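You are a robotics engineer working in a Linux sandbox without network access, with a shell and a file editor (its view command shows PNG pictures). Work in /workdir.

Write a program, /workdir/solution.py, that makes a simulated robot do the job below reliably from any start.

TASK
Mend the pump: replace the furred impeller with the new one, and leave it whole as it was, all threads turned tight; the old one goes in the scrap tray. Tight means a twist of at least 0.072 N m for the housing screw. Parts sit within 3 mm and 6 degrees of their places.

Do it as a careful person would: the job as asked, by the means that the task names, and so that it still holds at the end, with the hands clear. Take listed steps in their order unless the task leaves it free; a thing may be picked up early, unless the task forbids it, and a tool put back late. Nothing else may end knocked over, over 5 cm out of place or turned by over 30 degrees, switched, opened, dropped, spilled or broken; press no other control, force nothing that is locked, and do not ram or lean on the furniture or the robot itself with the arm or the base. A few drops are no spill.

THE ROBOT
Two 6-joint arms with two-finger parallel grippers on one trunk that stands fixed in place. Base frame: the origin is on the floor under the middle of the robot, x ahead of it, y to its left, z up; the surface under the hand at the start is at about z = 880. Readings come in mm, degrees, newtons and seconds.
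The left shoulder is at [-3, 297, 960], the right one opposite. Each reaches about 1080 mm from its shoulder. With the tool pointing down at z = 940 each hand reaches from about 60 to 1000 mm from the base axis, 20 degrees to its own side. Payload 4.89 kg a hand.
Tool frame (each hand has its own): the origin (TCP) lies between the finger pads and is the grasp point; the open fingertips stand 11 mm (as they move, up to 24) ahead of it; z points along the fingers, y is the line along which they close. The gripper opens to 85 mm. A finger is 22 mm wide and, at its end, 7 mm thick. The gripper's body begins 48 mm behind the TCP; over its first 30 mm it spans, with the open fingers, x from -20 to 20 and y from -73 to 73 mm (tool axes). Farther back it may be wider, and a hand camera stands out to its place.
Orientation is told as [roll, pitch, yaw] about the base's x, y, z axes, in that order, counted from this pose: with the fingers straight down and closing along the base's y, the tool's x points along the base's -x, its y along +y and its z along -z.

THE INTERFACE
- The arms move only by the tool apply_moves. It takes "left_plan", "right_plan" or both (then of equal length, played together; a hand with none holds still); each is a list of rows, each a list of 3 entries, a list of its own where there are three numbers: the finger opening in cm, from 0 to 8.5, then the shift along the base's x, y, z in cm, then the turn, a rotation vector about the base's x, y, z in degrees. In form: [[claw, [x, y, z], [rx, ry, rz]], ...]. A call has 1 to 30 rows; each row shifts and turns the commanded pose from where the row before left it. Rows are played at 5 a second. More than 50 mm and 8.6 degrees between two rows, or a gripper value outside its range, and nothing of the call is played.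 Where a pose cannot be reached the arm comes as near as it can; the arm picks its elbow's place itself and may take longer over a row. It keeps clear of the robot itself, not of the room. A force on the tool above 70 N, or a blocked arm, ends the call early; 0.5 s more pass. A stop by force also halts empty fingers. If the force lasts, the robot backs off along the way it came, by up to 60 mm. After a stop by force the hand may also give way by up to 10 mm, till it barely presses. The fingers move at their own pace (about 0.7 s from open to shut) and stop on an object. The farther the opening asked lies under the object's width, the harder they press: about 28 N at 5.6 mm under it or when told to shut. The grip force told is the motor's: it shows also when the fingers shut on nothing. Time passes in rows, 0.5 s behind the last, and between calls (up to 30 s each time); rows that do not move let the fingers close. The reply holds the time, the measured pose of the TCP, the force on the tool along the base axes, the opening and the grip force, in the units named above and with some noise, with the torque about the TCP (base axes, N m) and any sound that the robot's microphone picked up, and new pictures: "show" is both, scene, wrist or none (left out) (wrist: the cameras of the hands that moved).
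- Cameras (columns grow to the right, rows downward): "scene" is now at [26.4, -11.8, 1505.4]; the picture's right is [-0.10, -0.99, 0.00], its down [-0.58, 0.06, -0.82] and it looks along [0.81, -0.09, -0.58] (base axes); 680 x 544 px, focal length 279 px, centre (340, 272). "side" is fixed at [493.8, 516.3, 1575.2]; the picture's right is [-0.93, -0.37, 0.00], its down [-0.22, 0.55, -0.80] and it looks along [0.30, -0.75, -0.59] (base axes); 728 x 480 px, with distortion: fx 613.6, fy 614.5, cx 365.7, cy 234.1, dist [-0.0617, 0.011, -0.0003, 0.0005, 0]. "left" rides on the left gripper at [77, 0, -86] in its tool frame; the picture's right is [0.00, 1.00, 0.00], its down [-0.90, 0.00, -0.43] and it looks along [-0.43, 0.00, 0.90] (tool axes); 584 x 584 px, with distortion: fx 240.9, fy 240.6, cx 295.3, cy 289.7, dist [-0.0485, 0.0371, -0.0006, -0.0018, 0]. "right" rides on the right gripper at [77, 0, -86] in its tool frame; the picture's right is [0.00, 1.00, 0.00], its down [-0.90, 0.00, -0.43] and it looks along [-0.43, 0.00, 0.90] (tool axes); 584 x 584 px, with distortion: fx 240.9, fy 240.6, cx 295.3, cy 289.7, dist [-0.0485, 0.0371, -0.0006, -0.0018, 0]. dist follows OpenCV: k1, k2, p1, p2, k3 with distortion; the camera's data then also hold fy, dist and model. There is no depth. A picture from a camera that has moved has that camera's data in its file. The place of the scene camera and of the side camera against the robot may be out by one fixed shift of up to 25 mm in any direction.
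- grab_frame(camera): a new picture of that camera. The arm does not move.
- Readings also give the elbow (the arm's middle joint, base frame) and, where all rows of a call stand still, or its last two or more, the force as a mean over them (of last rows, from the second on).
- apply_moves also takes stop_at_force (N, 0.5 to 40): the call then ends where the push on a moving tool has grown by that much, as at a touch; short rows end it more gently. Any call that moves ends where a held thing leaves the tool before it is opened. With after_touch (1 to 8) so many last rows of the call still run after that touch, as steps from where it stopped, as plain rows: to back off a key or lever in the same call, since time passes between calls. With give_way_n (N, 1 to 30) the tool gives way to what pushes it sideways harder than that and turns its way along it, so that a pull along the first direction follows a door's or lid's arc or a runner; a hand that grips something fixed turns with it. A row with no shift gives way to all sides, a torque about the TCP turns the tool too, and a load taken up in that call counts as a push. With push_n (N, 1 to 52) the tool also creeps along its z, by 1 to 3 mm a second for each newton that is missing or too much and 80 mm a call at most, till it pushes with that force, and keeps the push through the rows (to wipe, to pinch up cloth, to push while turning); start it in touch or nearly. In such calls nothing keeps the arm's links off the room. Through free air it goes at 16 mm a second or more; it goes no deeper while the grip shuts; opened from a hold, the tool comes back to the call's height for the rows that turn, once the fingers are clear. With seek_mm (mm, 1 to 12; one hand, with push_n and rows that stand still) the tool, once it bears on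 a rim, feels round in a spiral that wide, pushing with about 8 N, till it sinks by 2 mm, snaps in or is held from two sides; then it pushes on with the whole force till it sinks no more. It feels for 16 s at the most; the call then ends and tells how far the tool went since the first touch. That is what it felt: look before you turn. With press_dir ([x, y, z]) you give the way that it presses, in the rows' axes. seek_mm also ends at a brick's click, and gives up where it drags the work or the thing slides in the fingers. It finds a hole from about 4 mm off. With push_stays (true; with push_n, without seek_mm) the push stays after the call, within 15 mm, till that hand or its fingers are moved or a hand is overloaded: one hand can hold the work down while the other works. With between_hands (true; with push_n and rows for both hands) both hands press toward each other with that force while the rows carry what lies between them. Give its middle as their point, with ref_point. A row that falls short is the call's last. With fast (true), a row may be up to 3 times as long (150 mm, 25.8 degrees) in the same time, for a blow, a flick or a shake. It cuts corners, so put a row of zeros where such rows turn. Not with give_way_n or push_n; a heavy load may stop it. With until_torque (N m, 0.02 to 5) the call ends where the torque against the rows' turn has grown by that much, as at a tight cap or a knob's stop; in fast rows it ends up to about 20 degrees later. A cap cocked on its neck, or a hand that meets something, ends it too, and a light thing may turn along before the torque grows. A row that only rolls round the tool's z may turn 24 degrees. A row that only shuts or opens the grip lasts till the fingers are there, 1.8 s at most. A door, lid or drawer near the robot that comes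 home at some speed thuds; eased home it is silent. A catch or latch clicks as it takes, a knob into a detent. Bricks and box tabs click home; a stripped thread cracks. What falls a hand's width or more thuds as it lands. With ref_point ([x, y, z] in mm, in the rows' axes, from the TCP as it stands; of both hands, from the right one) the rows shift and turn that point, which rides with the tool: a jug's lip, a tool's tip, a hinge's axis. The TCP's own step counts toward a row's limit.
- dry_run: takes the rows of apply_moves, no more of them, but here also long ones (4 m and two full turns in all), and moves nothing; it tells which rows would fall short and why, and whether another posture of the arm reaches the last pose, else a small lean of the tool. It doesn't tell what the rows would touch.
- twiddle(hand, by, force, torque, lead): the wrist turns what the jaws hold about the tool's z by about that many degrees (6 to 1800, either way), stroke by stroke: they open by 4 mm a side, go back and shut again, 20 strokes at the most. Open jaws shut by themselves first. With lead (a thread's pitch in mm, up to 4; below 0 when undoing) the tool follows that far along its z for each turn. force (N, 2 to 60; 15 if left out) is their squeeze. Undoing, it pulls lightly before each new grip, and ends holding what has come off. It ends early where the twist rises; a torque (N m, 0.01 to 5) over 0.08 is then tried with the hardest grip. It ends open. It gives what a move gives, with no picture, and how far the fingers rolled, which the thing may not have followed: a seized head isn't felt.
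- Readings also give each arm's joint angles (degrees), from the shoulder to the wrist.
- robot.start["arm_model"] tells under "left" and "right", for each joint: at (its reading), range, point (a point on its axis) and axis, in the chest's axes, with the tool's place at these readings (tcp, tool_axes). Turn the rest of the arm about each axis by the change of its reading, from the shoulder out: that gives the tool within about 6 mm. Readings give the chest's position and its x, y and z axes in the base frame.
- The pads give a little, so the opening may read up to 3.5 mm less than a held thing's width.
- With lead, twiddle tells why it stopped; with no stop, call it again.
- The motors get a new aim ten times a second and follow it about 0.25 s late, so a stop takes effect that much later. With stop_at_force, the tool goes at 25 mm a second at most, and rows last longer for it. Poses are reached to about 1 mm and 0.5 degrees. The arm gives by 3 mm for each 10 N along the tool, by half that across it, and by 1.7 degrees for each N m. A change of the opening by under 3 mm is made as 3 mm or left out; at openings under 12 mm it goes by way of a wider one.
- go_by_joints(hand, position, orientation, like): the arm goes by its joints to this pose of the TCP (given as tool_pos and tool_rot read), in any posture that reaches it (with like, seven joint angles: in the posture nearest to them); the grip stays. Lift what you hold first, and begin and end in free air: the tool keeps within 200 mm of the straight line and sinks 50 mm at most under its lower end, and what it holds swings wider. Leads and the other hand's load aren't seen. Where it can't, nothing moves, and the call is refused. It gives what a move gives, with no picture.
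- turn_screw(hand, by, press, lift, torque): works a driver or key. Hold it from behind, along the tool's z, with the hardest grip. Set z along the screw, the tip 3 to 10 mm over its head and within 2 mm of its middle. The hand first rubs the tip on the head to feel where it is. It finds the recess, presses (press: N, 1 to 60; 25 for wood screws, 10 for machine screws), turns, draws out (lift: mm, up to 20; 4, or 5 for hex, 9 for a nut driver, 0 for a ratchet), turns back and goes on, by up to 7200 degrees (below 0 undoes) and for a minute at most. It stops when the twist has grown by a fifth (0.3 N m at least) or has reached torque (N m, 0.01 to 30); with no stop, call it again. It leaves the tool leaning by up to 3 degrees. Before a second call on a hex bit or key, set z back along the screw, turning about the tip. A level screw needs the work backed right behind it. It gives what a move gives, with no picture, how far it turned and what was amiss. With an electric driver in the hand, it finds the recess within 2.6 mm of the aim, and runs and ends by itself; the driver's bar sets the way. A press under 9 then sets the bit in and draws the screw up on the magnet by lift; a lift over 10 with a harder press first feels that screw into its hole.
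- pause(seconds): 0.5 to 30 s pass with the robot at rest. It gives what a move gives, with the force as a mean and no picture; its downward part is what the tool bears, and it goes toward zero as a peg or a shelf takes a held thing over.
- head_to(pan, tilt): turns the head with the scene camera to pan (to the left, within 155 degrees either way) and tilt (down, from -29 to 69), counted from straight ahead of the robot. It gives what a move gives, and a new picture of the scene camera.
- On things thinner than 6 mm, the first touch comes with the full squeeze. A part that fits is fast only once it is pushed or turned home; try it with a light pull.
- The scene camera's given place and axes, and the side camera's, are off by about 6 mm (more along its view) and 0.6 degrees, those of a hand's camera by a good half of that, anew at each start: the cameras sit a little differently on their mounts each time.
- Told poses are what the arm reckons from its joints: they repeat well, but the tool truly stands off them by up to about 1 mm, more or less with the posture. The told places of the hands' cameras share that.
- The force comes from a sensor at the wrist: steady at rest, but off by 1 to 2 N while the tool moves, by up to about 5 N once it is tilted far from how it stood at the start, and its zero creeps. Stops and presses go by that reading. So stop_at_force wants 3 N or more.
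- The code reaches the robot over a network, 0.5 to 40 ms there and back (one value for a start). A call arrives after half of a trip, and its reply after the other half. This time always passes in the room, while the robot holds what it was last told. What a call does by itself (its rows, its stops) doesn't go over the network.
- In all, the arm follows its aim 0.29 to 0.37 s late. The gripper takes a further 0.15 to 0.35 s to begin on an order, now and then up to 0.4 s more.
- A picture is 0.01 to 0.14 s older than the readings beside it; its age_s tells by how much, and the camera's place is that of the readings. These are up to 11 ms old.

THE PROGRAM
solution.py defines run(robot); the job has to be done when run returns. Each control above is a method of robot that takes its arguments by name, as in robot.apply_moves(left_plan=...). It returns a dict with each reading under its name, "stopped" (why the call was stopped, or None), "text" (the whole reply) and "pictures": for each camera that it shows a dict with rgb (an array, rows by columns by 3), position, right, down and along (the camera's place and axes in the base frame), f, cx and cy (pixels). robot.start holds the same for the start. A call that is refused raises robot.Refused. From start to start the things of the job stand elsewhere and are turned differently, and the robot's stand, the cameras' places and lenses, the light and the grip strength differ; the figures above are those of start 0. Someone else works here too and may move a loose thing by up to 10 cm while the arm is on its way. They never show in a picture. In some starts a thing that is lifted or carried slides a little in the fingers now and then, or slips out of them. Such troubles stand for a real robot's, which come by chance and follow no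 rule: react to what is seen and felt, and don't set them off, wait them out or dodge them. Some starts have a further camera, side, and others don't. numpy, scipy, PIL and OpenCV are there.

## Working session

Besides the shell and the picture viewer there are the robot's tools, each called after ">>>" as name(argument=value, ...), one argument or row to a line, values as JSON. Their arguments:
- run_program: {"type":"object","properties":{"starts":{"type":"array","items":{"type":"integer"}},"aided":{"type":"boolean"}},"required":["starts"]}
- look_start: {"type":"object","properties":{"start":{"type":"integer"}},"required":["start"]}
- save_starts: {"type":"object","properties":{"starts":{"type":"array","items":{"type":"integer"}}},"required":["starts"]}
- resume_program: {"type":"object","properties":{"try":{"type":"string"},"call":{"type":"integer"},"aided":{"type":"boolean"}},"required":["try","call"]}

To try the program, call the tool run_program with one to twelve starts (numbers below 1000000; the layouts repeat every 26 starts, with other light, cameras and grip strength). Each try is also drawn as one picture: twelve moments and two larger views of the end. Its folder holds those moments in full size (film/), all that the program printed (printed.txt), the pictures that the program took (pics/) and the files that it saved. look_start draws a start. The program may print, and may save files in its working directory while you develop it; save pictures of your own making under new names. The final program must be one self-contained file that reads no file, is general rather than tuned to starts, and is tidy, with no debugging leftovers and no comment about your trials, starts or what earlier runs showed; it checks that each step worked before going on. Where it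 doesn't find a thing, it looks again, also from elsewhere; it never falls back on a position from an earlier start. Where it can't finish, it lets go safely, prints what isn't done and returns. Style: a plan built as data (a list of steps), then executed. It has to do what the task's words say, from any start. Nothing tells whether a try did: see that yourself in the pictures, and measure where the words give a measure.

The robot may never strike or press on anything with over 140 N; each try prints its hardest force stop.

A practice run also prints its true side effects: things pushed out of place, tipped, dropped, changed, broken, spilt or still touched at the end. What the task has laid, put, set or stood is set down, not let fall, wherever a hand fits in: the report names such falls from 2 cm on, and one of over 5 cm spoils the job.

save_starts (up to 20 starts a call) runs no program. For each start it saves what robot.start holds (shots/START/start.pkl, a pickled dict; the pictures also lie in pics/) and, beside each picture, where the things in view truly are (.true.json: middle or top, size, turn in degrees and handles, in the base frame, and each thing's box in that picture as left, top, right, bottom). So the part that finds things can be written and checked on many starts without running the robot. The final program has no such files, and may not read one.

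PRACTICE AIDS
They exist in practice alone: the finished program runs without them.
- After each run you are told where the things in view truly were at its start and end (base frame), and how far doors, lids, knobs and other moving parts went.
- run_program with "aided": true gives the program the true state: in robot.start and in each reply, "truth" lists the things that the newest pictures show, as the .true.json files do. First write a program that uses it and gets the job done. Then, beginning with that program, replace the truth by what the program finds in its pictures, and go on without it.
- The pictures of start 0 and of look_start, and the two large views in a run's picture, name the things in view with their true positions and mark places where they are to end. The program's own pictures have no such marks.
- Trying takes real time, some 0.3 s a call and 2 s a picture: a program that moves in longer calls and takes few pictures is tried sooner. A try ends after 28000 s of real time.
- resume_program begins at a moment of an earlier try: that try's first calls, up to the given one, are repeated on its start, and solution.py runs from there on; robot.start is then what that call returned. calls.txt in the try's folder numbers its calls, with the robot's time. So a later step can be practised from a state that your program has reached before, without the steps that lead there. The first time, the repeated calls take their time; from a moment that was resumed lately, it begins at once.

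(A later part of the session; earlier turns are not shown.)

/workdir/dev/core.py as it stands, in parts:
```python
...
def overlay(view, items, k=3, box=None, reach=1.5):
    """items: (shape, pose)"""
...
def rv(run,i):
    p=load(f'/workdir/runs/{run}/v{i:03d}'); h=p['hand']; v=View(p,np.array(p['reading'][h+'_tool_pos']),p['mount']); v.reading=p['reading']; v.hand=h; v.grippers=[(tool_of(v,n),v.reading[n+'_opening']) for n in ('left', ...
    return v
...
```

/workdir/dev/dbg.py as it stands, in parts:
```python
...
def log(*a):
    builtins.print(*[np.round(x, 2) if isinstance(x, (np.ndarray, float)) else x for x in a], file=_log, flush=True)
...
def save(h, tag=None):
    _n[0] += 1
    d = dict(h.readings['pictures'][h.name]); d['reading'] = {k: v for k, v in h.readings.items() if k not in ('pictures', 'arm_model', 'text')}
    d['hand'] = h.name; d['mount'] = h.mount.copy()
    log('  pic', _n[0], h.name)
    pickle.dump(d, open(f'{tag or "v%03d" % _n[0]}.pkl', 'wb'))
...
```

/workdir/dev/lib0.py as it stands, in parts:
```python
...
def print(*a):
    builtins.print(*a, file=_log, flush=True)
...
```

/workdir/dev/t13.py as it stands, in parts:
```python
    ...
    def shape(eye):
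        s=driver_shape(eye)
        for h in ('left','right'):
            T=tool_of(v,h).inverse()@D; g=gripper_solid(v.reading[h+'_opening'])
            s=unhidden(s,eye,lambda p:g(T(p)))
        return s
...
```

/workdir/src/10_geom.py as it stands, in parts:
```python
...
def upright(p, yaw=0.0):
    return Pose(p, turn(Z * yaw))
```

View /tmp/a.png

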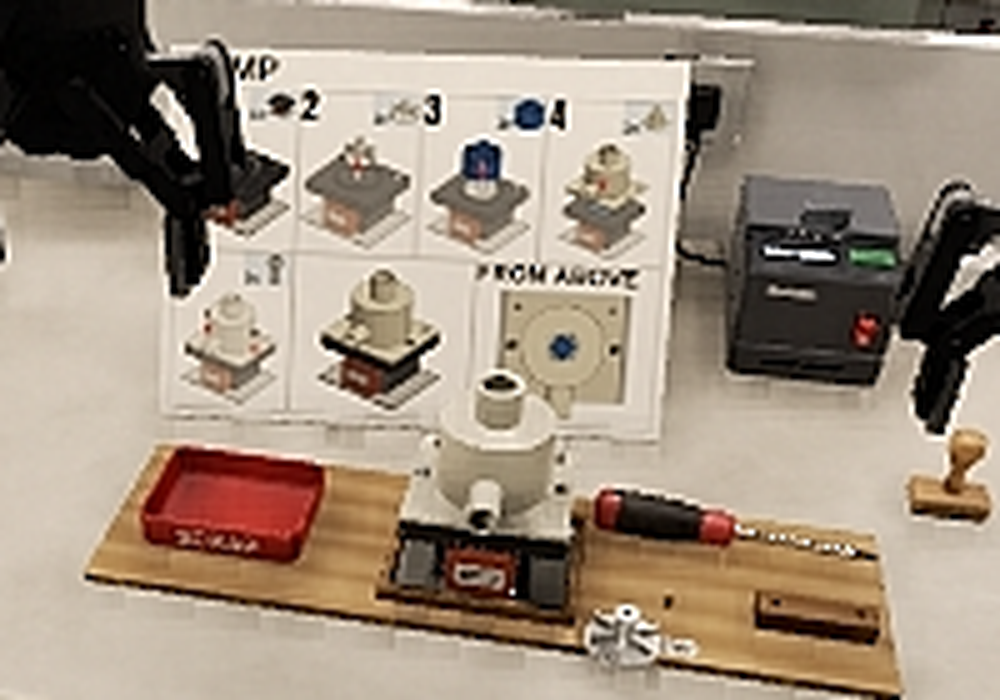

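```bash
cd /workdir && for s in 0 1 3 4 9; do echo "== $s"; grep -E "^(STEP|TROUBLE|held|heights|contact|closing|calib)|T housing screw" runs/018_start$s/log.txt | cut -c1-150; done
```

```text
== 0
STEP find the pump t 0.0
STEP calibrate the helper's camera t 3.7
calib left [-8.  4.  0.] [ 3.17  1.32 -2.22  0.39  0.35  0.24  1.94  5.79 -0.39 -0.04  0.    0.45 -0.18 -0.15  0.    0.    0.   -0.17] [0.73 0.89 0.99
STEP calibrate the main hand's camera t 18.4
calib right [ 0. -8.  0.] [ 2.89  1.25 -4.41 -0.21  0.3   0.31  0.08  8.25 -0.    0.02 -0.05 -0.44  0.13  0.31  0.    0.    0.   -0.06] [0.84 0.95 0.9
STEP note the places t 31.4
STEP undo the left screw t 31.4
held right [-40.79  -0.67  12.86] [163.68   1.4    9.84] moved [ 0.55  0.47 -2.07] 0.6
closing -60.1
held left [-86.26  -1.39   7.03] [118.22   0.4    5.12] moved [-0.15  0.33 -1.72] 0.52
closing -150.02
held right [  0.23  -0.46 -39.68] [  0.78  -0.97 164.82] moved [-0.46 -1.15  0.59] 0.64
contact [1.15 0.53 8.33]
heights [ 6.83  7.72  8.36  9.3   9.42 10.22 10.87 11.58 12.19 12.28 11.99]
    T housing screw [795.0, -72.0, 962.0] 75.0 0 [954.0, 970.0]
STEP undo the right screw t 221.4
held right [ -0.44  -0.89 -40.3 ] [  2.47   0.51 164.17] moved [-0.4  -1.18 -0.25] 0.66
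contact [1.01 1.03 8.91]
    T housing screw [795.0, -72.0, 962.0] 75.0 0 [954.0, 970.0]
    T housing screw [795.0, -168.0, 958.0] 63.0 0 [950.0, 966.0]
TROUBLE row 1 steps farther than a row can; nothing moved t 269.9
    T housing screw [795.0, -72.0, 962.0] 75.0 0 [954.0, 970.0]
    T housing screw [795.0, -168.0, 958.0] 63.0 0 [950.0, 966.0]
STEP undo the right screw t 273.1
held right [ -1.26  -0.72 -40.59] [  4.88  -0.02 163.82] moved [-0.17 -0.52  0.15] 0.7
held right [ -0.88  -0.75 -40.51] [  4.73  -0.04 163.92] moved [-0.15 -0.02  0.1 ] 0.71
closing 0.06
held left [-86.55  -1.64   7.09] [117.93   1.15   7.24] moved [0.17 0.12 0.81] 0.55
closing -150.08
held right [  0.52  -0.65 -41.13] [  0.87  -0.32 163.37] moved [ 0.25 -0.32  0.21] 0.57
contact [0.07 0.36 8.56]
heights [ 7.06  9.28 10.14 10.82 11.28 11.61 12.32 12.69 12.41 12.47]
    T housing screw [795.0, -72.0, 962.0] 75.0 0 [954.0, 970.0]
    T housing screw [795.0, -168.0, 962.0] -21.0 0 [954.0, 970.0]
STEP take off the housing t 434.2
held right [ -0.67  -0.58 -41.52] [  3.6   -0.25 162.94] moved [-0.99 -0.36  0.59] 0.71
closing 0.01
    T housing screw [795.0, -72.0, 962.0] 75.0 0 [954.0, 970.0]
    T housing screw [795.0, -168.0, 962.0] -21.0 0 [954.0, 970.0]
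    T housing screw [658.0, -83.0, 946.0] 75.0 0 [938.0, 954.0]
    T housing screw [658.0, -179.0, 946.0] -21.0 0 [938.0, 954.0]
STEP take off the strainer t 503.6
STEP put the furred impeller in the scrap tray t 541.1
STEP fit the new impeller t 585.4
STEP fit the strainer t 637.1
TROUBLE the motor's face is not to be made out t 674.7
    T housing screw [657.0, -82.0, 888.0] 76.0 0 [880.0, 896.0]
    T housing screw [658.0, -178.0, 888.0] -20.0 0 [880.0, 896.0]
== 1
STEP find the pump t 0.0
STEP calibrate the helper's camera t 2.9
calib right [-28.  16.   0.] [ 0.15  1.57 -2.1   0.13 -0.13 -0.3  -0.35 -1.7  -0.9  -0.02  0.03  0.84  0.31  0.03  0.    0.    0.    0.06] [0.83 0.92 
STEP calibrate the main hand's camera t 17.4
calib left [-4.  0.  0.] [ 0.41  3.06 -4.49 -0.14  0.02  0.24  3.67  0.03  0.67 -0.04  0.   -0.53  0.43 -0.01  0.    0.    0.    0.05] [0.87 0.84 0.92
STEP note the places t 31.2
STEP undo the left screw t 31.2
held right [-85.42  -0.49  11.49] [119.07   0.41  12.57] moved [ 0.06 -0.1   0.46] 0.57
closing -89.96
held left [  0.65  -0.15 -40.62] [ -1.    -1.03 163.88] moved [-0.08 -1.45  0.03] 0.54
contact [1.23 0.6  8.06]
heights [ 6.56  7.31  8.3   8.88  9.74 10.48 11.01 11.24 11.51 12.   11.86]
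    T housing screw [795.0, 78.0, 962.0] 41.0 0 [954.0, 970.0]
    T housing screw [795.0, -18.0, 957.0] -90.0 0 [949.0, 965.0]
STEP undo the right screw t 191.3
held left [ -1.02  -0.23 -41.15] [  3.51  -1.04 163.3 ] moved [-1.25 -0.26  0.49] 0.63
held left [ -0.7   -0.19 -41.18] [  3.12  -0.99 163.28] moved [-0.39  0.05 -0.02] 0.63
closing -179.96
held right [-86.87  -0.     6.6 ] [117.63   0.28   6.86] moved [0.25 0.15 0.84] 0.55
closing -90.24
held left [ -0.51  -0.31 -39.81] [ -0.56  -0.72 164.69] moved [ 0.11 -0.26  0.57] 0.57
contact [1.02 0.69 7.77]
TROUBLE row 5 steps farther than a row can; nothing moved t 347.5
    T housing screw [795.0, 78.0, 962.0] 41.0 0 [954.0, 970.0]
    T housing screw [795.0, -18.0, 962.0] 119.0 0 [954.0, 970.0]
== 3
STEP find the pump t 0.0
STEP calibrate the helper's camera t 3.2
calib right [ 4. 12.  0.] [ 2.14 -5.23 -0.81 -0.24 -0.18 -0.01 -4.71 -2.06 -1.24 -0.04  0.02 -0.07  0.11 -0.04  0.    0.    0.    0.08] [0.87 0.86 0.9
STEP calibrate the main hand's camera t 17.9
calib left [4. 0. 0.] [-1.07  0.38  1.9   0.45 -0.03 -0.19 -4.17  0.12 -0.07 -0.06 -0.03  0.97  0.27 -0.05  0.    0.    0.    0.06] [0.91 0.95 0.93 0.
STEP note the places t 30.8
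STEP undo the left screw t 30.8
held right [-85.33   0.2   11.45] [119.16  -0.24  13.76] moved [0.17 0.63 1.32] 0.62
closing -89.95
held left [  0.24  -0.89 -40.77] [  0.73   0.93 163.72] moved [-0.08  0.96  0.33] 0.8
contact [ 0.49 -0.02  7.76]
heights [ 6.26  7.53  8.14  8.61  8.98  9.87 10.33 10.82 11.82 11.69 11.93 11.97]
    T housing screw [745.0, 128.0, 962.0] -34.0 0 [954.0, 970.0]
    T housing screw [745.0, 32.0, 957.0] -90.0 0 [949.0, 965.0]
STEP undo the right screw t 201.9
held left [  0.54  -0.45 -41.59] [  0.47  -0.64 162.91] moved [-0.18 -0.25  0.27] 0.79
contact [0.05 0.14 7.66]
heights [ 6.16  7.68  8.23  8.73  9.28  9.64 10.15 10.48 11.28 11.22 11.36 11.28]
    T housing screw [745.0, 128.0, 962.0] -34.0 0 [954.0, 970.0]
    T housing screw [745.0, 32.0, 962.0] -52.0 0 [954.0, 970.0]
STEP take off the housing t 336.5
held left [ -0.44  -0.15 -42.06] [  2.62  -1.66 162.41] moved [-0.55  0.1  -0.23] 0.76
closing -180.0
    T housing screw [745.0, 128.0, 962.0] -34.0 0 [954.0, 970.0]
    T housing screw [745.0, 32.0, 962.0] -52.0 0 [954.0, 970.0]
    T housing screw [608.0, 128.0, 947.0] -34.0 0 [939.0, 955.0]
    T housing screw [608.0, 32.0, 947.0] -52.0 0 [939.0, 955.0]
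STEP take off the strainer t 404.0
STEP put the furred impeller in the scrap tray t 441.9
STEP fit the new impeller t 484.9
TROUBLE the new impeller is no longer where it was seen t 503.8
    T housing screw [608.0, 128.0, 888.0] -34.0 0 [880.0, 896.0]
    T housing screw [607.0, 32.0, 888.0] -53.0 0 [880.0, 896.0]
== 4
STEP find the pump t 0.0
STEP calibrate the helper's camera t 3.5
calib left [-40.  16.   0.] [-3.85 -0.55 -1.1   0.11 -0.14 -0.12 -3.98 -7.37 -1.64 -0.02  0.04 -0.05 -0.24 -1.13  0.    0.    0.    0.12] [0.83 0.89 0
STEP calibrate the main hand's camera t 19.0
calib right [0. 0. 0.] [ 0.74 -1.93 -0.5   0.01 -0.03 -0.12 -0.78 -0.4   0.72  0.04 -0.02 -0.44  0.22  0.04  0.    0.    0.   -0.04] [0.88 0.94 0.86 0
STEP note the places t 32.1
STEP undo the left screw t 32.1
held right [-41.46   0.17  12.38] [163.03  -1.28  11.16] moved [ 0.63 -0.44 -0.92] 0.59
closing -59.76
held left [-86.53  -0.92   6.07] [117.96   0.2    5.47] moved [-0.47  0.96 -0.54] 0.49
closing -149.8
held right [ -0.22  -0.52 -40.24] [  0.57  -0.38 164.26] moved [-0.18 -1.17  0.28] 0.72
contact [1.   0.41 8.04]
heights [6.54 9.97 8.32 9.31 9.53]
    T housing screw [845.0, -72.0, 959.0] -109.0 0 [951.0, 967.0]
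TROUBLE the screw does not come up t 168.1
    T housing screw [845.0, -72.0, 959.0] -109.0 0 [951.0, 967.0]
STEP undo the left screw t 171.6
held right [ -0.73  -0.97 -47.26] [  0.23   0.23 157.23] moved [-1.06 -0.43 -1.47] 0.69
held right [ -0.49  -0.99 -47.45] [  0.34   0.22 157.04] moved [ 0.11 -0.01 -0.18] 0.68
closing 0.18
held left [-86.56  -0.54   6.26] [117.94  -0.54   6.72] moved [-0.02 -0.09 -0.33] 0.53
closing -149.51
held right [ -0.1    0.03 -40.06] [ -0.69  -1.6  164.44] moved [-0.41 -0.84  0.53] 0.73
contact [ 0.05  0.38 11.17]
TROUBLE row 5 steps farther than a row can; nothing moved t 290.4
    T housing screw [845.0, -72.0, 962.0] -109.0 0 [954.0, 970.0]
STEP undo the left screw t 294.1
held right [ -1.05  -1.03 -46.51] [  7.15   0.26 157.82] moved [ 0.63 -0.58 -1.9 ] 0.72
held right [ -1.19  -0.92 -46.64] [  7.01   0.38 157.69] moved [-0.15  0.13 -0.13] 0.71
closing -0.48
held left [-86.49  -0.65   4.45] [118.01  -0.65   6.14] moved [-0.33 -0.09  0.21] 0.58
closing -149.68
held right [ -1.06  -0.44 -39.61] [  0.93  -0.55 164.88] moved [ 0.26 -0.48  0.32] 0.68
contact [ 0.91  0.4  13.05]
heights [11.55 12.16 12.37 12.07 12.39]
    T housing screw [845.0, -72.0, 962.0] -108.0 0 [954.0, 970.0]
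STEP undo the right screw t 424.3
held right [ -1.27  -0.89 -41.48] [  0.93  -0.01 163.  ] moved [-1.24 -0.24 -1.6 ] 0.77
contact [0.07 0.22 8.03]
TROUBLE row 5 steps farther than a row can; nothing moved t 486.3
    T housing screw [845.0, -72.0, 962.0] -108.0 0 [954.0, 970.0]
    T housing screw [845.0, -168.0, 959.0] -25.0 0 [951.0, 967.0]
== 9
STEP find the pump t 0.0
STEP calibrate the helper's camera t 2.9
calib left [12.  0.  0.] [-0.23  3.21 -1.16  0.24  0.03  0.1   2.33  1.49 -0.63 -0.02  0.   -0.02  0.29 -0.    0.    0.    0.    0.02] [0.83 0.92 0.93
STEP calibrate the main hand's camera t 17.3
calib right [4. 0. 0.] [ 1.12 -1.85 -0.48  0.07  0.24 -0.29 -4.18  0.2  -0.17 -0.01  0.02  1.    0.26 -0.03  0.    0.    0.   -0.07] [0.84 0.88 0.99 0
STEP note the places t 30.5
STEP undo the left screw t 30.5
held right [-41.84   0.11  11.67] [162.65  -0.42  11.76] moved [ 0.52 -0.27  0.21] 0.56
closing -59.88
held left [-85.86  -1.11   5.46] [118.62   0.69   7.35] moved [-0.29  1.56  0.58] 0.6
closing -150.36
held right [ -0.94   0.21 -40.11] [  1.29  -1.66 164.37] moved [ 0.82 -1.78  0.12] 0.5
contact [-0.89  1.3   8.59]
heights [ 7.09  8.57  8.82  9.27  9.61 10.29 10.86 10.83 11.52 12.5  12.48 13.72 12.99]
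    T housing screw [795.0, 27.0, 962.0] -9.0 0 [954.0, 970.0]
    T housing screw [795.0, -68.0, 957.0] -90.0 0 [949.0, 965.0]
STEP undo the right screw t 243.9
held right [ -0.34   0.06 -41.02] [  0.21  -2.08 163.47] moved [-0.13  1.6   0.9 ] 0.56
contact [-0.43 -0.4   7.99]
    T housing screw [795.0, 28.0, 962.0] -9.0 0 [954.0, 970.0]
    T housing screw [795.0, -68.0, 961.0] -112.0 0 [953.0, 969.0]
TROUBLE row 1 steps farther than a row can; nothing moved t 343.8
    T housing screw [795.0, 28.0, 962.0] -9.0 0 [954.0, 970.0]
    T housing screw [795.0, -68.0, 961.0] -112.0 0 [953.0, 969.0]
STEP undo the right screw t 347.1
held right [  0.34  -0.07 -41.66] [ -3.17  -1.75 162.8 ] moved [ 2.27 -1.91 -0.32] 0.47
contact [ 0.27 -0.99 10.79]
TROUBLE row 5 steps farther than a row can; nothing moved t 386.2
    T housing screw [795.0, 28.0, 962.0] -9.0 0 [954.0, 970.0]
    T housing screw [795.0, -68.0, 961.0] 163.0 0 [953.0, 969.0]
```

```bash
cd /workdir && cat > dev/strokes.py <<'E'
import sys,re
for run in sys.argv[1:]:
    print('==',run); row=''
    for l in open(f'/workdir/runs/{run}/log.txt'):
        l=re.sub(r'\s+',' ',l.strip())
        if l.startswith('stroke'): row=l[7:]
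        elif l.startswith('in hand screwdriver'): row+=' | sh '+l.split()[-1]
        elif l.startswith('pump'): print('  ',row,l[l.index('tip'):]); row=''
        elif l.startswith(('held','TROUBLE','contact','twist')): print(l[:110]); row=''
        elif l.startswith('grip t'): print('grip',l[l.index('op '):][:14])
E
python3 dev/strokes.py 018_start4 018_start0 | head -120; grep -n "TIP\b" /tmp/src_old/*.py | head -3; grep -n "heights\|height" /tmp/src_old/*.py | head -30
```

```text
== 018_start4
grip op 33.5 43.0 J
held right [-41.46 0.17 12.38] [163.03 -1.28 11.16] moved [ 0.63 -0.44 -0.92] 0.59
grip op 27.3 42.8 J
held left [-86.53 -0.92 6.07] [117.96 0.2 5.47] moved [-0.47 0.96 -0.54] 0.49
grip op 29.2 43.2 J
held right [ -0.22 -0.52 -40.24] [ 0.57 -0.38 164.26] moved [-0.18 -1.17 0.28] 0.72
    | sh 0.71 | sh 0.78 tip [ 1.46 0.08 161.95]
    | sh 0.74 tip [ 1.31 0.4 161.48]
contact [1. 0.41 8.04]
   130.3 [ 0. -0.35 7.37] [-0.6 -0.1 7.6] -0.01 29.2 | sh 0.67 tip [ 1.18 0.47 158.85]
   139.1 [ 0.55 -0.05 8.42] [-0.9 0. 2.1] -0.01 28.9 | sh 0.65 tip [ 1.16 0.74 158.92]
   147.9 [-0.06 -0.52 9.02] [-1.1 0. 7.2] -0.02 28.9 | sh 0.67 tip [ 1.29 0.48 158.66]
   158.0 [ 0.63 -0.26 9.59] [-1. -0.8 5.4] -0.01 28.9 | sh 0.66 tip [ 1.29 0.66 158.7 ]
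TROUBLE the screw does not come up t 168.1
held right [ -0.73 -0.97 -47.26] [ 0.23 0.23 157.23] moved [-1.06 -0.43 -1.47] 0.69
held right [ -0.49 -0.99 -47.45] [ 0.34 0.22 157.04] moved [ 0.11 -0.01 -0.18] 0.68
grip op 27.7 43.1 J
held left [-86.56 -0.54 6.26] [117.94 -0.54 6.72] moved [-0.02 -0.09 -0.33] 0.53
grip op 29.2 43.1 J
held right [ -0.1 0.03 -40.06] [ -0.69 -1.6 164.44] moved [-0.41 -0.84 0.53] 0.73
    | sh 0.79 | sh 0.85 tip [ 0.67 -0.36 163. ]
    | sh 0.69 tip [ 1.06 -0.06 162.36]
contact [ 0.05 0.38 11.17]
   253.2 [ 0.54 -0.33 10.05] [-1.4 -0.5 6.6] -0.01 29.2 | sh 0.69 tip [ 0.73 0.08 162.4 ]
   262.0 [ 0.09 0.07 10.62] [-1.1 0. 6. ] -0.01 29.2 | sh 0.69 tip [ 0.82 0.29 162.54]
   272.1 [-0.14 -0.22 10.96] [-0.6 -0.8 4.5] 0.01 29.2 | sh 0.69 tip [ 0.79 0.4 162.57]
   281.0 [-0.12 -0.44 11.82] [-1. -0.8 4.6] -0.0 29.2 | sh 0.67 tip [ 6.52 0.84 159.71]
TROUBLE row 5 steps farther than a row can; nothing moved t 290.4
held right [ -1.05 -1.03 -46.51] [ 7.15 0.26 157.82] moved [ 0.63 -0.58 -1.9 ] 0.72
held right [ -1.19 -0.92 -46.64] [ 7.01 0.38 157.69] moved [-0.15 0.13 -0.13] 0.71
grip op 27.3 43.1 J
held left [-86.49 -0.65 4.45] [118.01 -0.65 6.14] moved [-0.33 -0.09 0.21] 0.58
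grip op 29.2 42.6 J
held right [ -1.06 -0.44 -39.61] [ 0.93 -0.55 164.88] moved [ 0.26 -0.48 0.32] 0.68
    | sh 0.68 | sh 0.81 tip [ 1.78 -0.48 164.78]
    | sh 0.66 tip [ 1.3 -0.38 164.81]
contact [ 0.91 0.4 13.05]
   377.3 [ 0.43 0.18 12.14] [-0.8 -0.2 4.5] 0.01 29.2 | sh 0.68 tip [ 1.47 -0.1 164.78]
   390.0 [ 0.76 -0.2 12.26] [-1.5 -0.6 5.1] 0.0 29.2 | sh 0.65 tip [ 1.92 -0.21 164.72]
   398.8 [ 1.02 0.13 12.18] [-0.6 -0.2 4.9] 0.01 29.2 | sh 0.66 tip [ 1.76 0.03 164.79]
   411.5 [ 0.65 -0.13 12.18] [-0.8 -0.6 5. ] 0.01 29.2 | sh 0.67 tip [ 2.17 0.23 164.6 ]
held right [ -1.27 -0.89 -41.48] [ 0.93 -0.01 163. ] moved [-1.24 -0.24 -1.6 ] 0.77
    | sh 0.77 | sh 0.8 tip [ 1.39 -0.02 162.69]
    | sh 0.58 tip [ 0.87 -0.18 162.79]
contact [0.07 0.22 8.03]
   454.5 [-0.23 0.06 7.67] [-0.8 0.3 8. ] 0.01 29.2 | sh 0.59 tip [ 1.52 -0.08 162.6 ]
   467.2 [ 0.24 -0.5 8.25] [ 0.5 -0.2 4.7] -0.0 29.2 | sh 0.53 tip [ 2.57 -0.41 162.44]
   479.2 [ 0.71 -0.69 9.17] [ 0.9 -0.2 5.2] -0.01 29.2 | sh 0.47 tip [ 5.6 0.25 158.82]
TROUBLE row 5 steps farther than a row can; nothing moved t 486.3
== 018_start0
grip op 33.6 28.1 J
held right [-40.79 -0.67 12.86] [163.68 1.4 9.84] moved [ 0.55 0.47 -2.07] 0.6
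grip op 27.6 28.0 J
held left [-86.26 -1.39 7.03] [118.22 0.4 5.12] moved [-0.15 0.33 -1.72] 0.52
grip op 29.2 27.8 J
held right [ 0.23 -0.46 -39.68] [ 0.78 -0.97 164.82] moved [-0.46 -1.15 0.59] 0.64
    | sh 0.75 | sh 0.88 tip [ 0.59 -0.61 165.01]
    | sh 0.57 tip [ 1.76 -0.02 164.65]
contact [1.15 0.53 8.33]
   120.6 [ 0.35 -0.32 7.67] [-0.3 0.8 7.3] -0.01 29.2 | sh 0.7 tip [ 2.21 0.57 164.6 ]
   130.4 [-0.09 -0.62 8.3 ] [ 0.7 -0.4 5. ] -0.0 29.2 | sh 0.65 tip [ 2.57 0.8 164.54]
   139.0 [ 0.1 -0.92 9.17] [-0.4 -0.3 8.2] -0.01 29.2 | sh 0.63 tip [ 2.89 1.17 164.4 ]
   147.6 [ 0.04 -0.87 9.57] [-0.5 -0.6 4.7] -0.0 29.2 | sh 0.72 tip [ 2.85 1.61 164.54]
   159.9 [-0.31 -1.08 10.33] [ 0. -0.3 7.7] -0.01 29.2 | sh 0.73 tip [ 2.49 1.71 164.65]
   168.5 [-0.49 -1.02 10.71] [-0.5 -0.1 6.3] -0.01 29.2 | sh 0.72 tip [ 2.82 1.64 164.5 ]
   180.9 [ 0.23 -1.1 11.52] [ 0.6 -0.6 5.9] 0.01 29.2 | sh 0.74 tip [ 2.76 1.77 164.43]
   190.7 [ 0.21 -1.11 11.96] [ 0.1 -0.2 6.8] -0.01 29.2 | sh 0.66 tip [ 3.09 1.52 164.22]
   199.4 [ 0.67 -0.5 12.41] [ 0.2 -0.1 7.4] 0.0 29.2 | sh 0.71 tip [ 3.21 1.64 164.35]
   210.5 [ 0.07 -0.67 12.07] [ 0.5 -0.5 5.4] -0.01 29.2 | sh 0.74 tip [ 2.87 1.68 164.43]
held right [ -0.44 -0.89 -40.3 ] [ 2.47 0.51 164.17] moved [-0.4 -1.18 -0.25] 0.66
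    | sh 0.72 | sh 0.85 tip [ 3.16 0.91 163.98]
    | sh 0.67 tip [ 3.48 0.8 163.69]
contact [1.01 1.03 8.91]
   249.2 [-0.01 -0.33 8.33] [ 0.3 -0.4 8.8] 0.0 29.2 | sh 0.55 tip [ 4.72 0.49 163.37]
   259.1 [ 0.45 -0.33 9.33] [1.6 0.2 5.8] 0.0 29.2 | sh 0.66 tip [ 5.05 0.5 163.67]
TROUBLE row 1 steps farther than a row can; nothing moved t 269.9
held right [ -1.26 -0.72 -40.59] [ 4.88 -0.02 163.82] moved [-0.17 -0.52 0.15] 0.7
held right [ -0.88 -0.75 -40.51] [ 4.73 -0.04 163.92] moved [-0.15 -0.02 0.1 ] 0.71
grip op 27.6 27.6 J
held left [-86.55 -1.64 7.09] [117.93 1.15 7.24] moved [0.17 0.12 0.81] 0.55
grip op 29.2 28.4 J
held right [ 0.52 -0.65 -41.13] [ 0.87 -0.32 163.37] moved [ 0.25 -0.32 0.21] 0.57
    | sh 0.62 | sh 0.85 tip [ 0.82 -0.18 163.28]
    | sh 0.67 tip [ 0.79 -0.3 163.33]
contact [0.07 0.36 8.56]
   348.4 [-0.13 -0.26 8.96] [ 0.1 -0.4 10.4] 0.0 29.2 | sh 0.63 tip [ 1.6 0.39 163.01]
   358.2 [ 0.28 -0.31 9.88] [-0.7 -0.2 6.8] -0.0 29.2 | sh 0.71 tip [ 1.96 -0.09 162.75]
   366.8 [ 0.34 -0.07 10.84] [-0.6 -0.6 9. ] -0.01 29.2 | sh 0.71 tip [ 2.44 0.07 162.77]
   375.4 [ 0.05 -0. 11.21] [-0.7 -0.7 8.2] -0.01 29.2 | sh 0.69 tip [ 2.65 0.21 162.71]
   384.0 [-0.34 0.23 11.79] [-0.5 -1. 7. ] -0.01 29.2 | sh 0.68 tip [ 2.94 0.18 162.89]
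   393.8 [-0.25 -0.4 12.2 ] [-1.1 -0.2 8.2] -0.0 29.2 | sh 0.68 tip [ 3.43 0.24 162.77]
   406.2 [ 0.35 -0.2 12.32] [0. 0.1 6.9] 0.0 29.2 | sh 0.71 tip [ 3.87 0.1 162.4 ]
   414.8 [ 0.7 0.18 12.51] [ 0.5 -0.4 7.7] 0.0 29.2 | sh 0.72 tip [ 4.31 0.14 162.49]
   424.6 [ 1.21 -0.36 12.32] [0.6 0. 5.5] -0.01 29.2 | sh 0.7 tip [ 4.58 0.11 162.35]
held right [ -0.67 -0.58 -41.52] [ 3.6 -0.25 162.94] moved [-0.99 -0.36 0.59] 0.71
grip op 27.1 27.8 J
grip op 30.8 27.7 J
grip op 16.1 27.9 J
grip op 14.7 28.0 J
grip op 15.6 27.6 J
grip op 15.6 27.9 J
TROUBLE the motor's face is not to be made out t 674.7
/tmp/src_old/30_shapes.py:24:TIP = vec(0, 0, 204.5)
/tmp/src_old/50_job.py:76:        log('driver', e.p, rotvec(e.R), e(TIP), share)
/tmp/src_old/50_job.py:84:        log('held', self.holder.name, self.held.p, self.held(TIP))
/tmp/src_old/20_vision.py:55:        """The level plane at height z as a picture (rows along x), and where it is in sight."""
/tmp/src_old/20_vision.py:113:    heights, radii = np.array(profile, float).T
/tmp/src_old/20_vision.py:114:    return np.hypot(points[..., 0], points[..., 1]) < np.interp(points[..., 2], heights, radii - 0.5, 0, 0)
/tmp/src_old/20_vision.py:188:LEVEL = vec(10, 10, 0, 0, 0, 10)  # spread of a thing that stands at a known height
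/tmp/src_old/50_job.py:140:    def driver_over(self, screw, height):
/tmp/src_old/50_job.py:142:        hand, tip = self.main, self.pump(screw + Z * height)
/tmp/src_old/50_job.py:176:    def wind_back(self, screw, way, height):
/tmp/src_old/50_job.py:177:        """Lift the tip to that height, roll to where a stroke begins and centre the tip."""
/tmp/src_old/50_job.py:179:        goal = self.pump(screw + Z * height)
/tmp/src_old/50_job.py:189:        """Turn a screw in (way 1) or out (-1), stroke by stroke; yields the tip's height after each."""
/tmp/src_old/50_job.py:194:        height = (self.tip() - self.pump.p)[2] - 1.5
/tmp/src_old/50_job.py:195:        log('contact', height + 1.5)  #D
/tmp/src_old/50_job.py:197:            down = Z * (self.pump.p[2] + height - PRESS - self.tip()[2])
/tmp/src_old/50_job.py:204:            height = (self.tip() - self.pump.p)[2]
/tmp/src_old/50_job.py:206:            yield height, stopped
/tmp/src_old/50_job.py:207:            self.wind_back(screw, way, height + 6.3)
/tmp/src_old/50_job.py:212:        for height, _ in self.strokes(screw, -1):
/tmp/src_old/50_job.py:214:                moved = 0.25 < height - last < 1.2
/tmp/src_old/50_job.py:215:                risen += height - last if moved else 0
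/tmp/src_old/50_job.py:219:            last = height
```

```bash
cd /workdir && awk '/STEP take off the housing/{f=1} f' runs/018_start0/log.txt | sed 's/  */ /g' | cut -c1-190 | grep -v "housing screw" | head -130
```

```text
STEP take off the housing t 434.2
 pic 52 right
 pic 53 left
held right [ -0.67 -0.58 -41.52] [ 3.6 -0.25 162.94] moved [-0.99 -0.36 0.59] 0.71
 in hand screwdriver [ 0. 0.02 -0.16 0.08 -0.38 0. ] 0.76
closing 0.01
grip t 454.4 left [649.5, 4.3, 1112.9] [-1.3, -44.7, -88.7] F [3.6, 0.1, 1.2] T [0.14, 0.42, -0.45] op 27.1 27.8 J 83.4 -74.9 
 pic 54 right
place housing [-137. -10. -10.]
 pic 55 right
 fit housing [ 795.32 -120.27 955.8 ] 0.2 0.0 share 0.9 hue 0.5
grip for housing 0 0
 pic 56 right
 fit housing [ 795.42 -120. 955.52] 0.1 0.1 share 0.81 hue 0.6
 fit housing [ 795.33 -120. 955.61] 0.2 0.0 share 0.81 hue 0.6
 T pump housing [786.0, -120.0, 998.0] -90.0 0 [956.0, 1040.0]
grip t 478.6 right [795.4, -119.4, 1040.1] [-0.4, 0.1, 22.1] F [0.4, 0.3, 0.3] T [-0.06, 0.09, 0.0] op 30.8 27.7 J 44.7 -9.4 
 pic 57 right
 in hand housing [ 0.15 -0.1 -0.26 -0.05 -0.04 0. ] 0.89
 pic 58 right
 in hand housing [-0.09 0.02 0.46 0.24 -0.95 0.05] 0.7
 slid [-1.29 -0.29 0.45] [ 0.24 -0.95 0.05]
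 T pump housing [649.0, -131.0, 987.0] -90.0 0 [945.0, 1030.0]
 reckoned [ 657.68 -130.93 945.01]
 STOP right 497.6 stopped in row 27 (right hand): the force on the tool changed by as much as was asked; the commanded pose now lies on the row's line, as far along as 
put t 497.6 right [658.2, -129.3, 963.9] [-0.4, 0.0, 22.6] F [0.0, 0.2, 0.5] T [-0.01, -0.01, 0.02] op 30.8 28.4 J 84.7 -8.2 stopped in row 27 (right hand): the force on the tool changed by 
 left [ 0.16 0.89 -0.2 ]
 pic 59 right
 fit housing [ 657.98 -129.2 879.05] 1.0 0.1 share 0.92 hue 0.47
STEP take off the strainer t 503.6
 pic 60 right
place strainer [-129. 130. -10.]
 pic 61 right
 fit strainer [ 795.21 -120.22 956.07] 0.3 0.6 share 0.95 hue 0.74
grip for strainer 0 0
 pic 62 right
 fit strainer [ 795.42 -120.12 956.4 ] 0.2 0.1 share 0.91 hue 0.79
 fit strainer [ 795.64 -119.88 955.61] 0.2 0.0 share 0.91 hue 0.8
 T strainer [795.0, -120.0, 981.0] -90.0 0 [956.0, 1006.0]
grip t 519.6 right [795.5, -119.9, 1014.0] [-0.2, 0.0, 22.4] F [0.5, 0.4, 0.9] T [-0.05, 0.06, 0.01] op 16.1 27.9 J 48.6 -9.9 
 pic 63 right
 in hand strainer [ 0.59 0.03 -1.15 0.01 0.23 0.09] 0.89
 pic 64 right
 in hand strainer [ 0.99 -0.01 -1.25 0. -0.28 0.01] 0.71
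 slid [ 0.76 -0.01 -1.25] [ 0. -0.28 0.01]
 T strainer [665.0, 10.0, 940.0] -90.0 0 [915.0, 965.0]
 reckoned [665.25 9.79 914.11]
 STOP right 535.4 stopped in row 16 (right hand): the force on the tool changed by as much as was asked; the commanded pose now lies on the row's line, as far along as 
put t 535.4 right [665.5, 9.2, 937.7] [-0.1, 0.0, 22.4] F [0.5, -0.3, 1.3] T [0.01, 0.09, 0.0] op 16.1 27.6 J 70.5 2.5 stopped in row 16 (right hand): the force on the tool changed by as muc
 left [-0.12 -0.37 -0.3 ]
 pic 65 right
 fit strainer [665.22 9.78 879.42] 0.3 0.6 share 0.89 hue 0.79
STEP put the furred impeller in the scrap tray t 541.1
 pic 66 right
 fit scrap tray [804.65 59.88 889.61] 90.1 0.0 share 0.0 hue 0.39
 fit scrap tray [816.01 92.7 889.61] 0.0 0.0 share 0.39 hue 0.37
 fit scrap tray [811.5 -7.5 889.6] -88.8 0.0 share 0.45 hue 0.29
 fit scrap tray [824.18 -16.13 889.68] 1.2 0.0 share 0.18 hue 0.3
 fit scrap tray [824.56 -32.12 889.62] 1.4 0.0 share 0.12 hue 0.29
 fit scrap tray [839.44 -6.91 889.59] -88.9 0.0 share 0.45 hue 0.32
 fit scrap tray [ 778.92 -106.2 955.61] 0.1 0.0 share 0.33 hue 0.37
 fit scrap tray [ 791.88 -106.13 955.61] 0.2 0.0 share 0.27 hue 0.34
 fit scrap tray [778.83 -80.35 955.61] 0.2 0.0 share 0.21 hue 0.52
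 fit scrap tray [791.77 -80.32 955.61] 0.0 0.0 share 0.15 hue 0.5
 fit scrap tray [826.67 -83.5 955.61] 0.9 0.0 share 0.18 hue 0.46
 pic 67 right
 fit scrap tray [804.65 59.88 889.61] 90.1 0.0 share 0.0 hue 0.37
 fit scrap tray [829.06 4.8 889.61] 1.1 0.0 share 0.56 hue 0.29
 fit scrap tray [807.66 4.4 889.55] 1.1 0.0 share 0.3 hue 0.27
 fit scrap tray [840.63 5.03 889.61] 1.0 0.0 share 0.39 hue 0.3
 fit scrap tray [812.78 -8.01 889.61] -88.9 0.0 share 0.53 hue 0.28
 fit scrap tray [777.73 4.24 889.62] 0.3 0.0 share 0.37 hue 0.18
 pic 68 right
 fit scrap tray [826.57 5.24 889.62] 1.1 0.0 share 0.49 hue 0.33
 fit scrap tray [826.55 5.23 889.65] 1.1 0.0 share 0.5 hue 0.33
 fit scrap tray [812.2 14.06 889.61] -89.5 0.0 share 0.44 hue 0.3
 fit scrap tray [812.42 -7.55 889.61] -89.2 0.0 share 0.45 hue 0.28
 fit scrap tray [837.05 5.44 889.56] 1.2 0.0 share 0.28 hue 0.33
 fit scrap tray [824.69 24.8 889.75] -0.0 0.0 share 0.18 hue 0.35
 pic 69 right
 fit furred impeller [ 795.25 -119.71 955.45] 0.2 0.5 share 0.87 hue 0.36
grip for furred impeller 0 0
 pic 70 right
 fit furred impeller [ 795.38 -120.08 956.24] 0.0 0.3 share 0.82 hue 0.33
 fit furred impeller [ 795.59 -119.94 955.61] 0.1 0.0 share 0.84 hue 0.33
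 T furred impeller [795.0, -120.0, 969.0] -90.0 0 [956.0, 983.0]
grip t 565.2 right [795.9, -120.1, 992.5] [0.3, -0.1, 22.0] F [0.8, -0.2, 0.6] T [0.0, 0.12, 0.0] op 14.7 28.0 J 51.5 -9.6 
 pic 71 right
 in hand furred impeller [-0.18 0.09 0.21 -0. 0.33 -0.03] 0.54
 pic 72 right
 in hand furred impeller [-0.26 -0.08 0.53 0.01 -0.1 -0. ] 0.36
 slid [-0.31 -0.08 0.53] [ 0.01 -0.1 -0. ]
 T furred impeller [827.0, 5.0, 942.0] -88.0 0 [928.0, 956.0]
 reckoned [826.88 4.97 928.31]
 fit scrap tray [824.24 4.91 889.65] 1.1 0.0 share 0.57 hue 0.29
 STOP right 580.0 stopped in row 16 (right hand): the force on the tool changed by as much as was asked; the commanded pose now lies on the row's line, as far along as 
put t 580.0 right [827.5, 5.9, 930.4] [0.1, 0.1, 22.9] F [0.3, 0.2, 1.1] T [-0.06, 0.06, 0.0] op 14.7 27.7 J 25.6 -2.7 stopped in row 16 (right hand): the force on the tool changed by as muc
 left [ 0.63 0.5 -0.14]
 pic 73 right
 fit furred impeller [827.14 6.63 893.24] 1.0 0.3 share 0.95 hue 0.37
 fit scrap tray [826.8 5.67 889.65] 1.2 0.0 share 0.56 hue 0.37
STEP fit the new impeller t 585.4
 pic 74 right
 pic 75 right
plate [ 795.59 -119.86 955.61] -0.44 0.41
 T pump motor [795.0, -120.0, 934.0] -90.0 0 [890.0, 978.0]
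 pic 76 right
 fit new impeller [ 762.52 -257.67 889.65] -0.3 8.4 share 0.08 hue 0.38
 fit new impeller [ 714.47 -297.57 889. ] -14.8 19.2 share 0.67 hue 0.51
 fit new impeller [ 722.86 -246.46 890.38] -2.3 23.5 share 0.24 hue 0.5
 fit new impeller [ 712.5 -161.29 889.13] -14.6 18.6 share 0.22 hue 0.49
 fit new impeller [ 748.04 -250.33 889.68] 3.4 20.0 share 0.19 hue 0.43
 fit new impeller [ 689.71 -192.14 889.78] 16.7 20.7 share 0.16 hue 0.49
 pic 77 right
 fit new impeller [ 713.94 -297.22 888.51] -18.7 19.0 share 0.67 hue 0.51
grip for new impeller 0 0
 pic 78 right
 fit new impeller [ 714.07 -297.05 887.89] -17.7 18.6 share 0.65 hue 0.51
 T new impeller [710.0, -297.0, 901.0] 110.0 19 [878.0, 924.0]
grip t 612.3 right [702.1, -296.7, 923.7] [-4.2, -18.2, 12.2] F [0.0, -0.2, -0.4] T [0.02, -0.02, 0.05] op 15.6 27.6 J 105.6 -12.5 
 pic 79 right
 in hand new impeller [-0.18 0.03 0.11 -0.01 0.28 0. ] 0.77
 pic 80 right
 in hand new impeller [ 0.84 0.01 -0.2 -0.01 1.44 -0. ] 0.55
 slid [ 1.48 0.02 -0.21] [-0.01 1.44 -0. ]
 T new impeller [796.0, -120.0, 1005.0] 128.0 0 [991.0, 1018.0]
 reckoned [ 795.83 -119.92 991.04]
 STOP right 627.9 stopped in row 15 (right hand): the force on the tool changed by as much as was asked; the commanded pose now lies on the row's line, as far along as 
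put t 627.9 right [795.9, -119.6, 993.7] [-0.5, 0.1, 28.4] F [0.5, 0.2, 1.1] T [-0.04, 0.06, -0.02] op 15.6 27.7 J 51.1 -15.7 stopped in row 15 (right hand): the force on the tool changed by
 left [ 0.25 -0.06 0.33]
```

```bash
cd /workdir/dev && tail -32 ../runs/018_start0/log.txt | sed 's/  */ /g' | cut -c1-150 | grep -E "pic|plate|SEAT|left|slid"; cat > t16.py <<'E'
from core import *
run='018_start0'
pump=upright((795.3,-120,955.6),0); tray=upright((825,4,889.6),1)
ims=[]
for i,items in ((74,[(bare_plate_shape,pump)]),(75,[(bare_plate_shape,pump)]),(90,[(plate_shape,pump)]),(66,[(tray_shape,tray)]),(68,[(tray_shape,tray)]),(73,[(tray_shape,tray)])):
    try: v=rv(run,i)
    except Exception as e: v=rv(run,88)
    im=overlay(v,items,520); ims.append(np.array(Image.fromarray(im).resize((520,int(520*im.shape[0]/im.shape[1])))))
M=Image.new('RGB',(1560,1100))
for k,im in enumerate(ims): M.paste(Image.fromarray(im),((k%3)*520,(k//3)*550))
M.save('/tmp/a.png')
E
python3 t16.py
```

```text
 pic 85 right
 pic 86 right
 slid [-0.21 -0.02 0.71] [ 0.01 -0.56 -0.01]
 left [0.26 0.31 0.1 ]
 pic 87 right
 pic 88 right
plate [ 795.83 -120.75 955.61] 0.28 0.31
```

View /tmp/a.png

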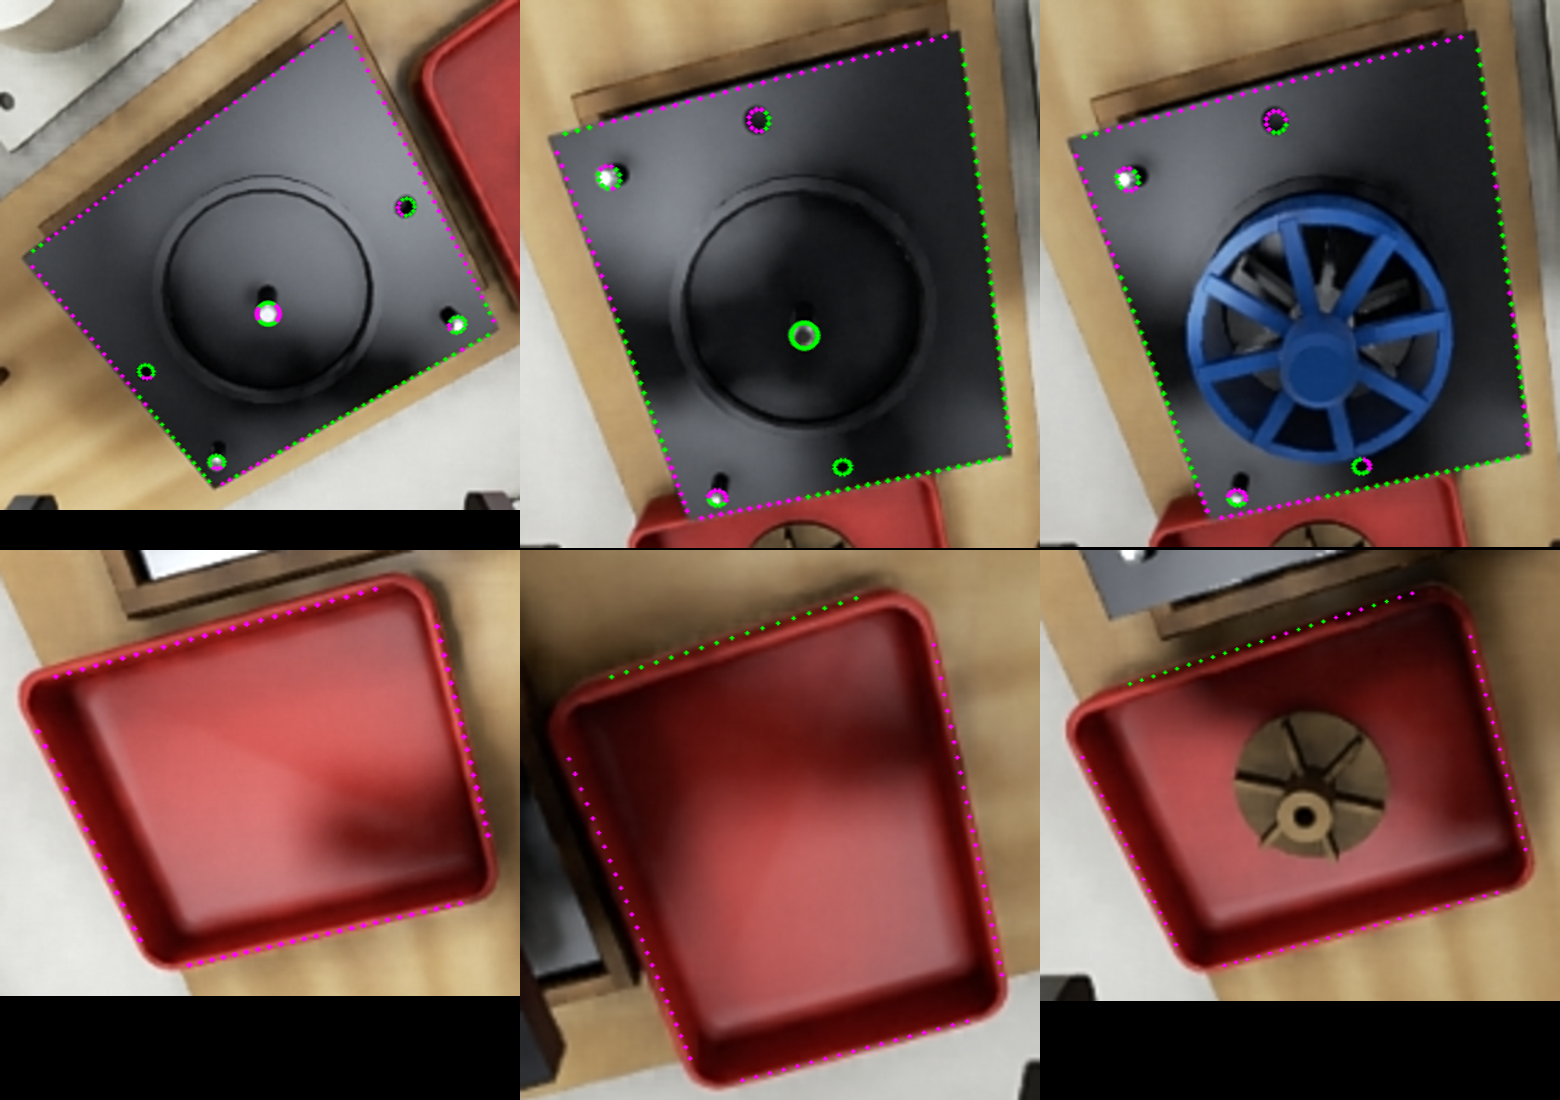

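```bash
cd /workdir/dev && cat tune.py | head -30; grep -nE "pic|STEP|plate|tray" ../runs/018_start3/log.txt | sed 's/  */ /g' | awk '/STEP take off the housing/{f=1} f' | cut -c1-120
```

```text
from core import *
from scipy.optimize import least_squares
def tune(factory,p0,sets,rounds=4):
    """factory(params)->(eye->samples), all samples; sets: [(views,pose)]"""
    names=list(p0); p=np.array([p0[n] for n in names],float); poses=[s[1] for s in sets]
    for r in range(rounds):
        data=[]
        for k,(views,_) in enumerate(sets):
            for v in views:
                seen=v.pose.inverse()@poses[k]; eye=seen.inverse().p
                s,solid=factory(dict(zip(names,p)),eye)
                idx=np.c_[s,np.arange(len(s))]
                idx=v.past_grippers(lambda e: unhidden(idx,e,solid),poses[k])(eye); keep=idx[:,12].astype(int)
                g,n,f=find_edges(v,seen,s[keep],2.5 if r<2 else 1.5); data.append((k,v,eye,keep[f],g[f],n[f]))
        def res(x):
            out=[]
            for k,v,eye,keep,g,n in data:
                q=x[len(p)+3*k:][:3]; pose=poses[k].nudged(vec(q[0],q[1],0,0,0,q[2]))
                s,_=factory(dict(zip(names,x[:len(p)])),eye)
                out.append(np.sum((v.pixels(pose(s[keep,:3]))-g)*n,1))
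            return np.concatenate(out+[0.3*(x[:len(p)]-[p0[n] for n in names])])
        x=least_squares(res,np.r_[p,np.zeros(3*len(sets))],loss='cauchy',f_scale=.4).x
        p=x[:len(p)]; poses=[P.nudged(vec(*x[len(p)+3*k:][:2],0,0,0,x[len(p)+3*k+2])) for k,P in enumerate(poses)]
    print({n:round(float(v),2) for n,v in zip(names,p)},'med',np.round(np.median(np.abs(res(np.r_[p,np.zeros(3*len(sets))]))),2))
    for P,(_,T) in zip(poses,sets): log('   ',P.p-T.p,P.yaw)
def setz(s,mask,z): s=s.copy(); s[mask,2]=z; return s
def rect(hx,hy,z,mix,n=24,c=3):
    t=np.linspace(-1,1,n)[:,None]
    return np.vstack([edge(vec(s*hx,0,z)+t*(hy-c)*Y,Y,s*X,mix) for s in(-1,1)]+[edge(vec(0,s*hy,z)+t*(hx-c)*X,X,s*Y,mix) for s in(-1,1)])
none=lambda pts: np.zeros(pts.shape[:-1],bool)
144:STEP take off the housing t 336.5
145: pic 41 left
146: pic 42 right
151: pic 43 left
153: pic 44 left
156: pic 45 left
163: pic 46 left
165: pic 47 left
175: pic 48 left
177:STEP take off the strainer t 404.0
178: pic 49 left
180: pic 50 left
183: pic 51 left
188: pic 52 left
190: pic 53 left
198: pic 54 left
200:STEP put the furred impeller in the scrap tray t 441.9
201: pic 55 left
202: fit scrap tray [756.76 259.8 888.7 ] 90.2 0.0 share 0.28 hue 0.19
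203: fit scrap tray [765.22 284.56 888.72] -0.0 0.0 share 0.44 hue 0.23
204: fit scrap tray [766.25 315.82 888.84] -2.0 0.0 share 0.18 hue 0.3
205: fit scrap tray [756.71 296.82 888.71] -90.0 0.0 share 0.44 hue 0.29
206: fit scrap tray [765.21 255.61 888.72] 0.1 0.0 share 0.45 hue 0.23
207: fit scrap tray [779.65 272.05 888.67] -90.0 0.0 share 0.45 hue 0.22
208: fit scrap tray [745.64 72.33 954.7 ] -89.9 0.0 share 0.29 hue 0.34
209: fit scrap tray [745.55 96.33 954.7 ] -89.9 0.0 share 0.29 hue 0.32
210: fit scrap tray [745.65 56.33 954.7 ] -89.9 0.0 share 0.29 hue 0.35
211: fit scrap tray [733.06 106.85 954.71] 0.1 0.0 share 0.22 hue 0.4
212: fit scrap tray [733.15 58.12 954.67] 0.2 0.0 share 0.22 hue 0.41
213: pic 56 left
214: fit scrap tray [753.59 259.8 888.7 ] 90.0 0.0 share 0.28 hue 0.19
215: fit scrap tray [753.59 285.35 888.7 ] -89.9 0.0 share 0.51 hue 0.22
216: fit scrap tray [753.57 267.82 888.7 ] -89.9 0.0 share 0.5 hue 0.18
217: fit scrap tray [765.93 255.32 887.86] 0.2 0.0 share 0.66 hue 0.22
218: fit scrap tray [777.45 285.38 888.72] -90.0 0.0 share 0.5 hue 0.24
219: fit scrap tray [777.46 267.89 888.71] -89.9 0.0 share 0.45 hue 0.24
220: pic 57 left
223: pic 58 left
228: pic 59 left
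230: pic 60 left
235: fit scrap tray [767.09 254.91 887.86] 0.1 0.0 share 0.52 hue 0.27
239: pic 61 left
241: fit scrap tray [765.26 255.19 887.86] -0.0 0.0 share 0.45 hue 0.32
242:STEP fit the new impeller t 484.9
243: pic 62 left
244: pic 63 left
245:plate [745.27 80.18 954.7 ] -0.13 0.51
247: pic 64 left
254: pic 65 left
257: pic 66 left
270: T scrap tray [755.0, 270.0, 904.0] -90.0 0 [890.0, 918.0]
```

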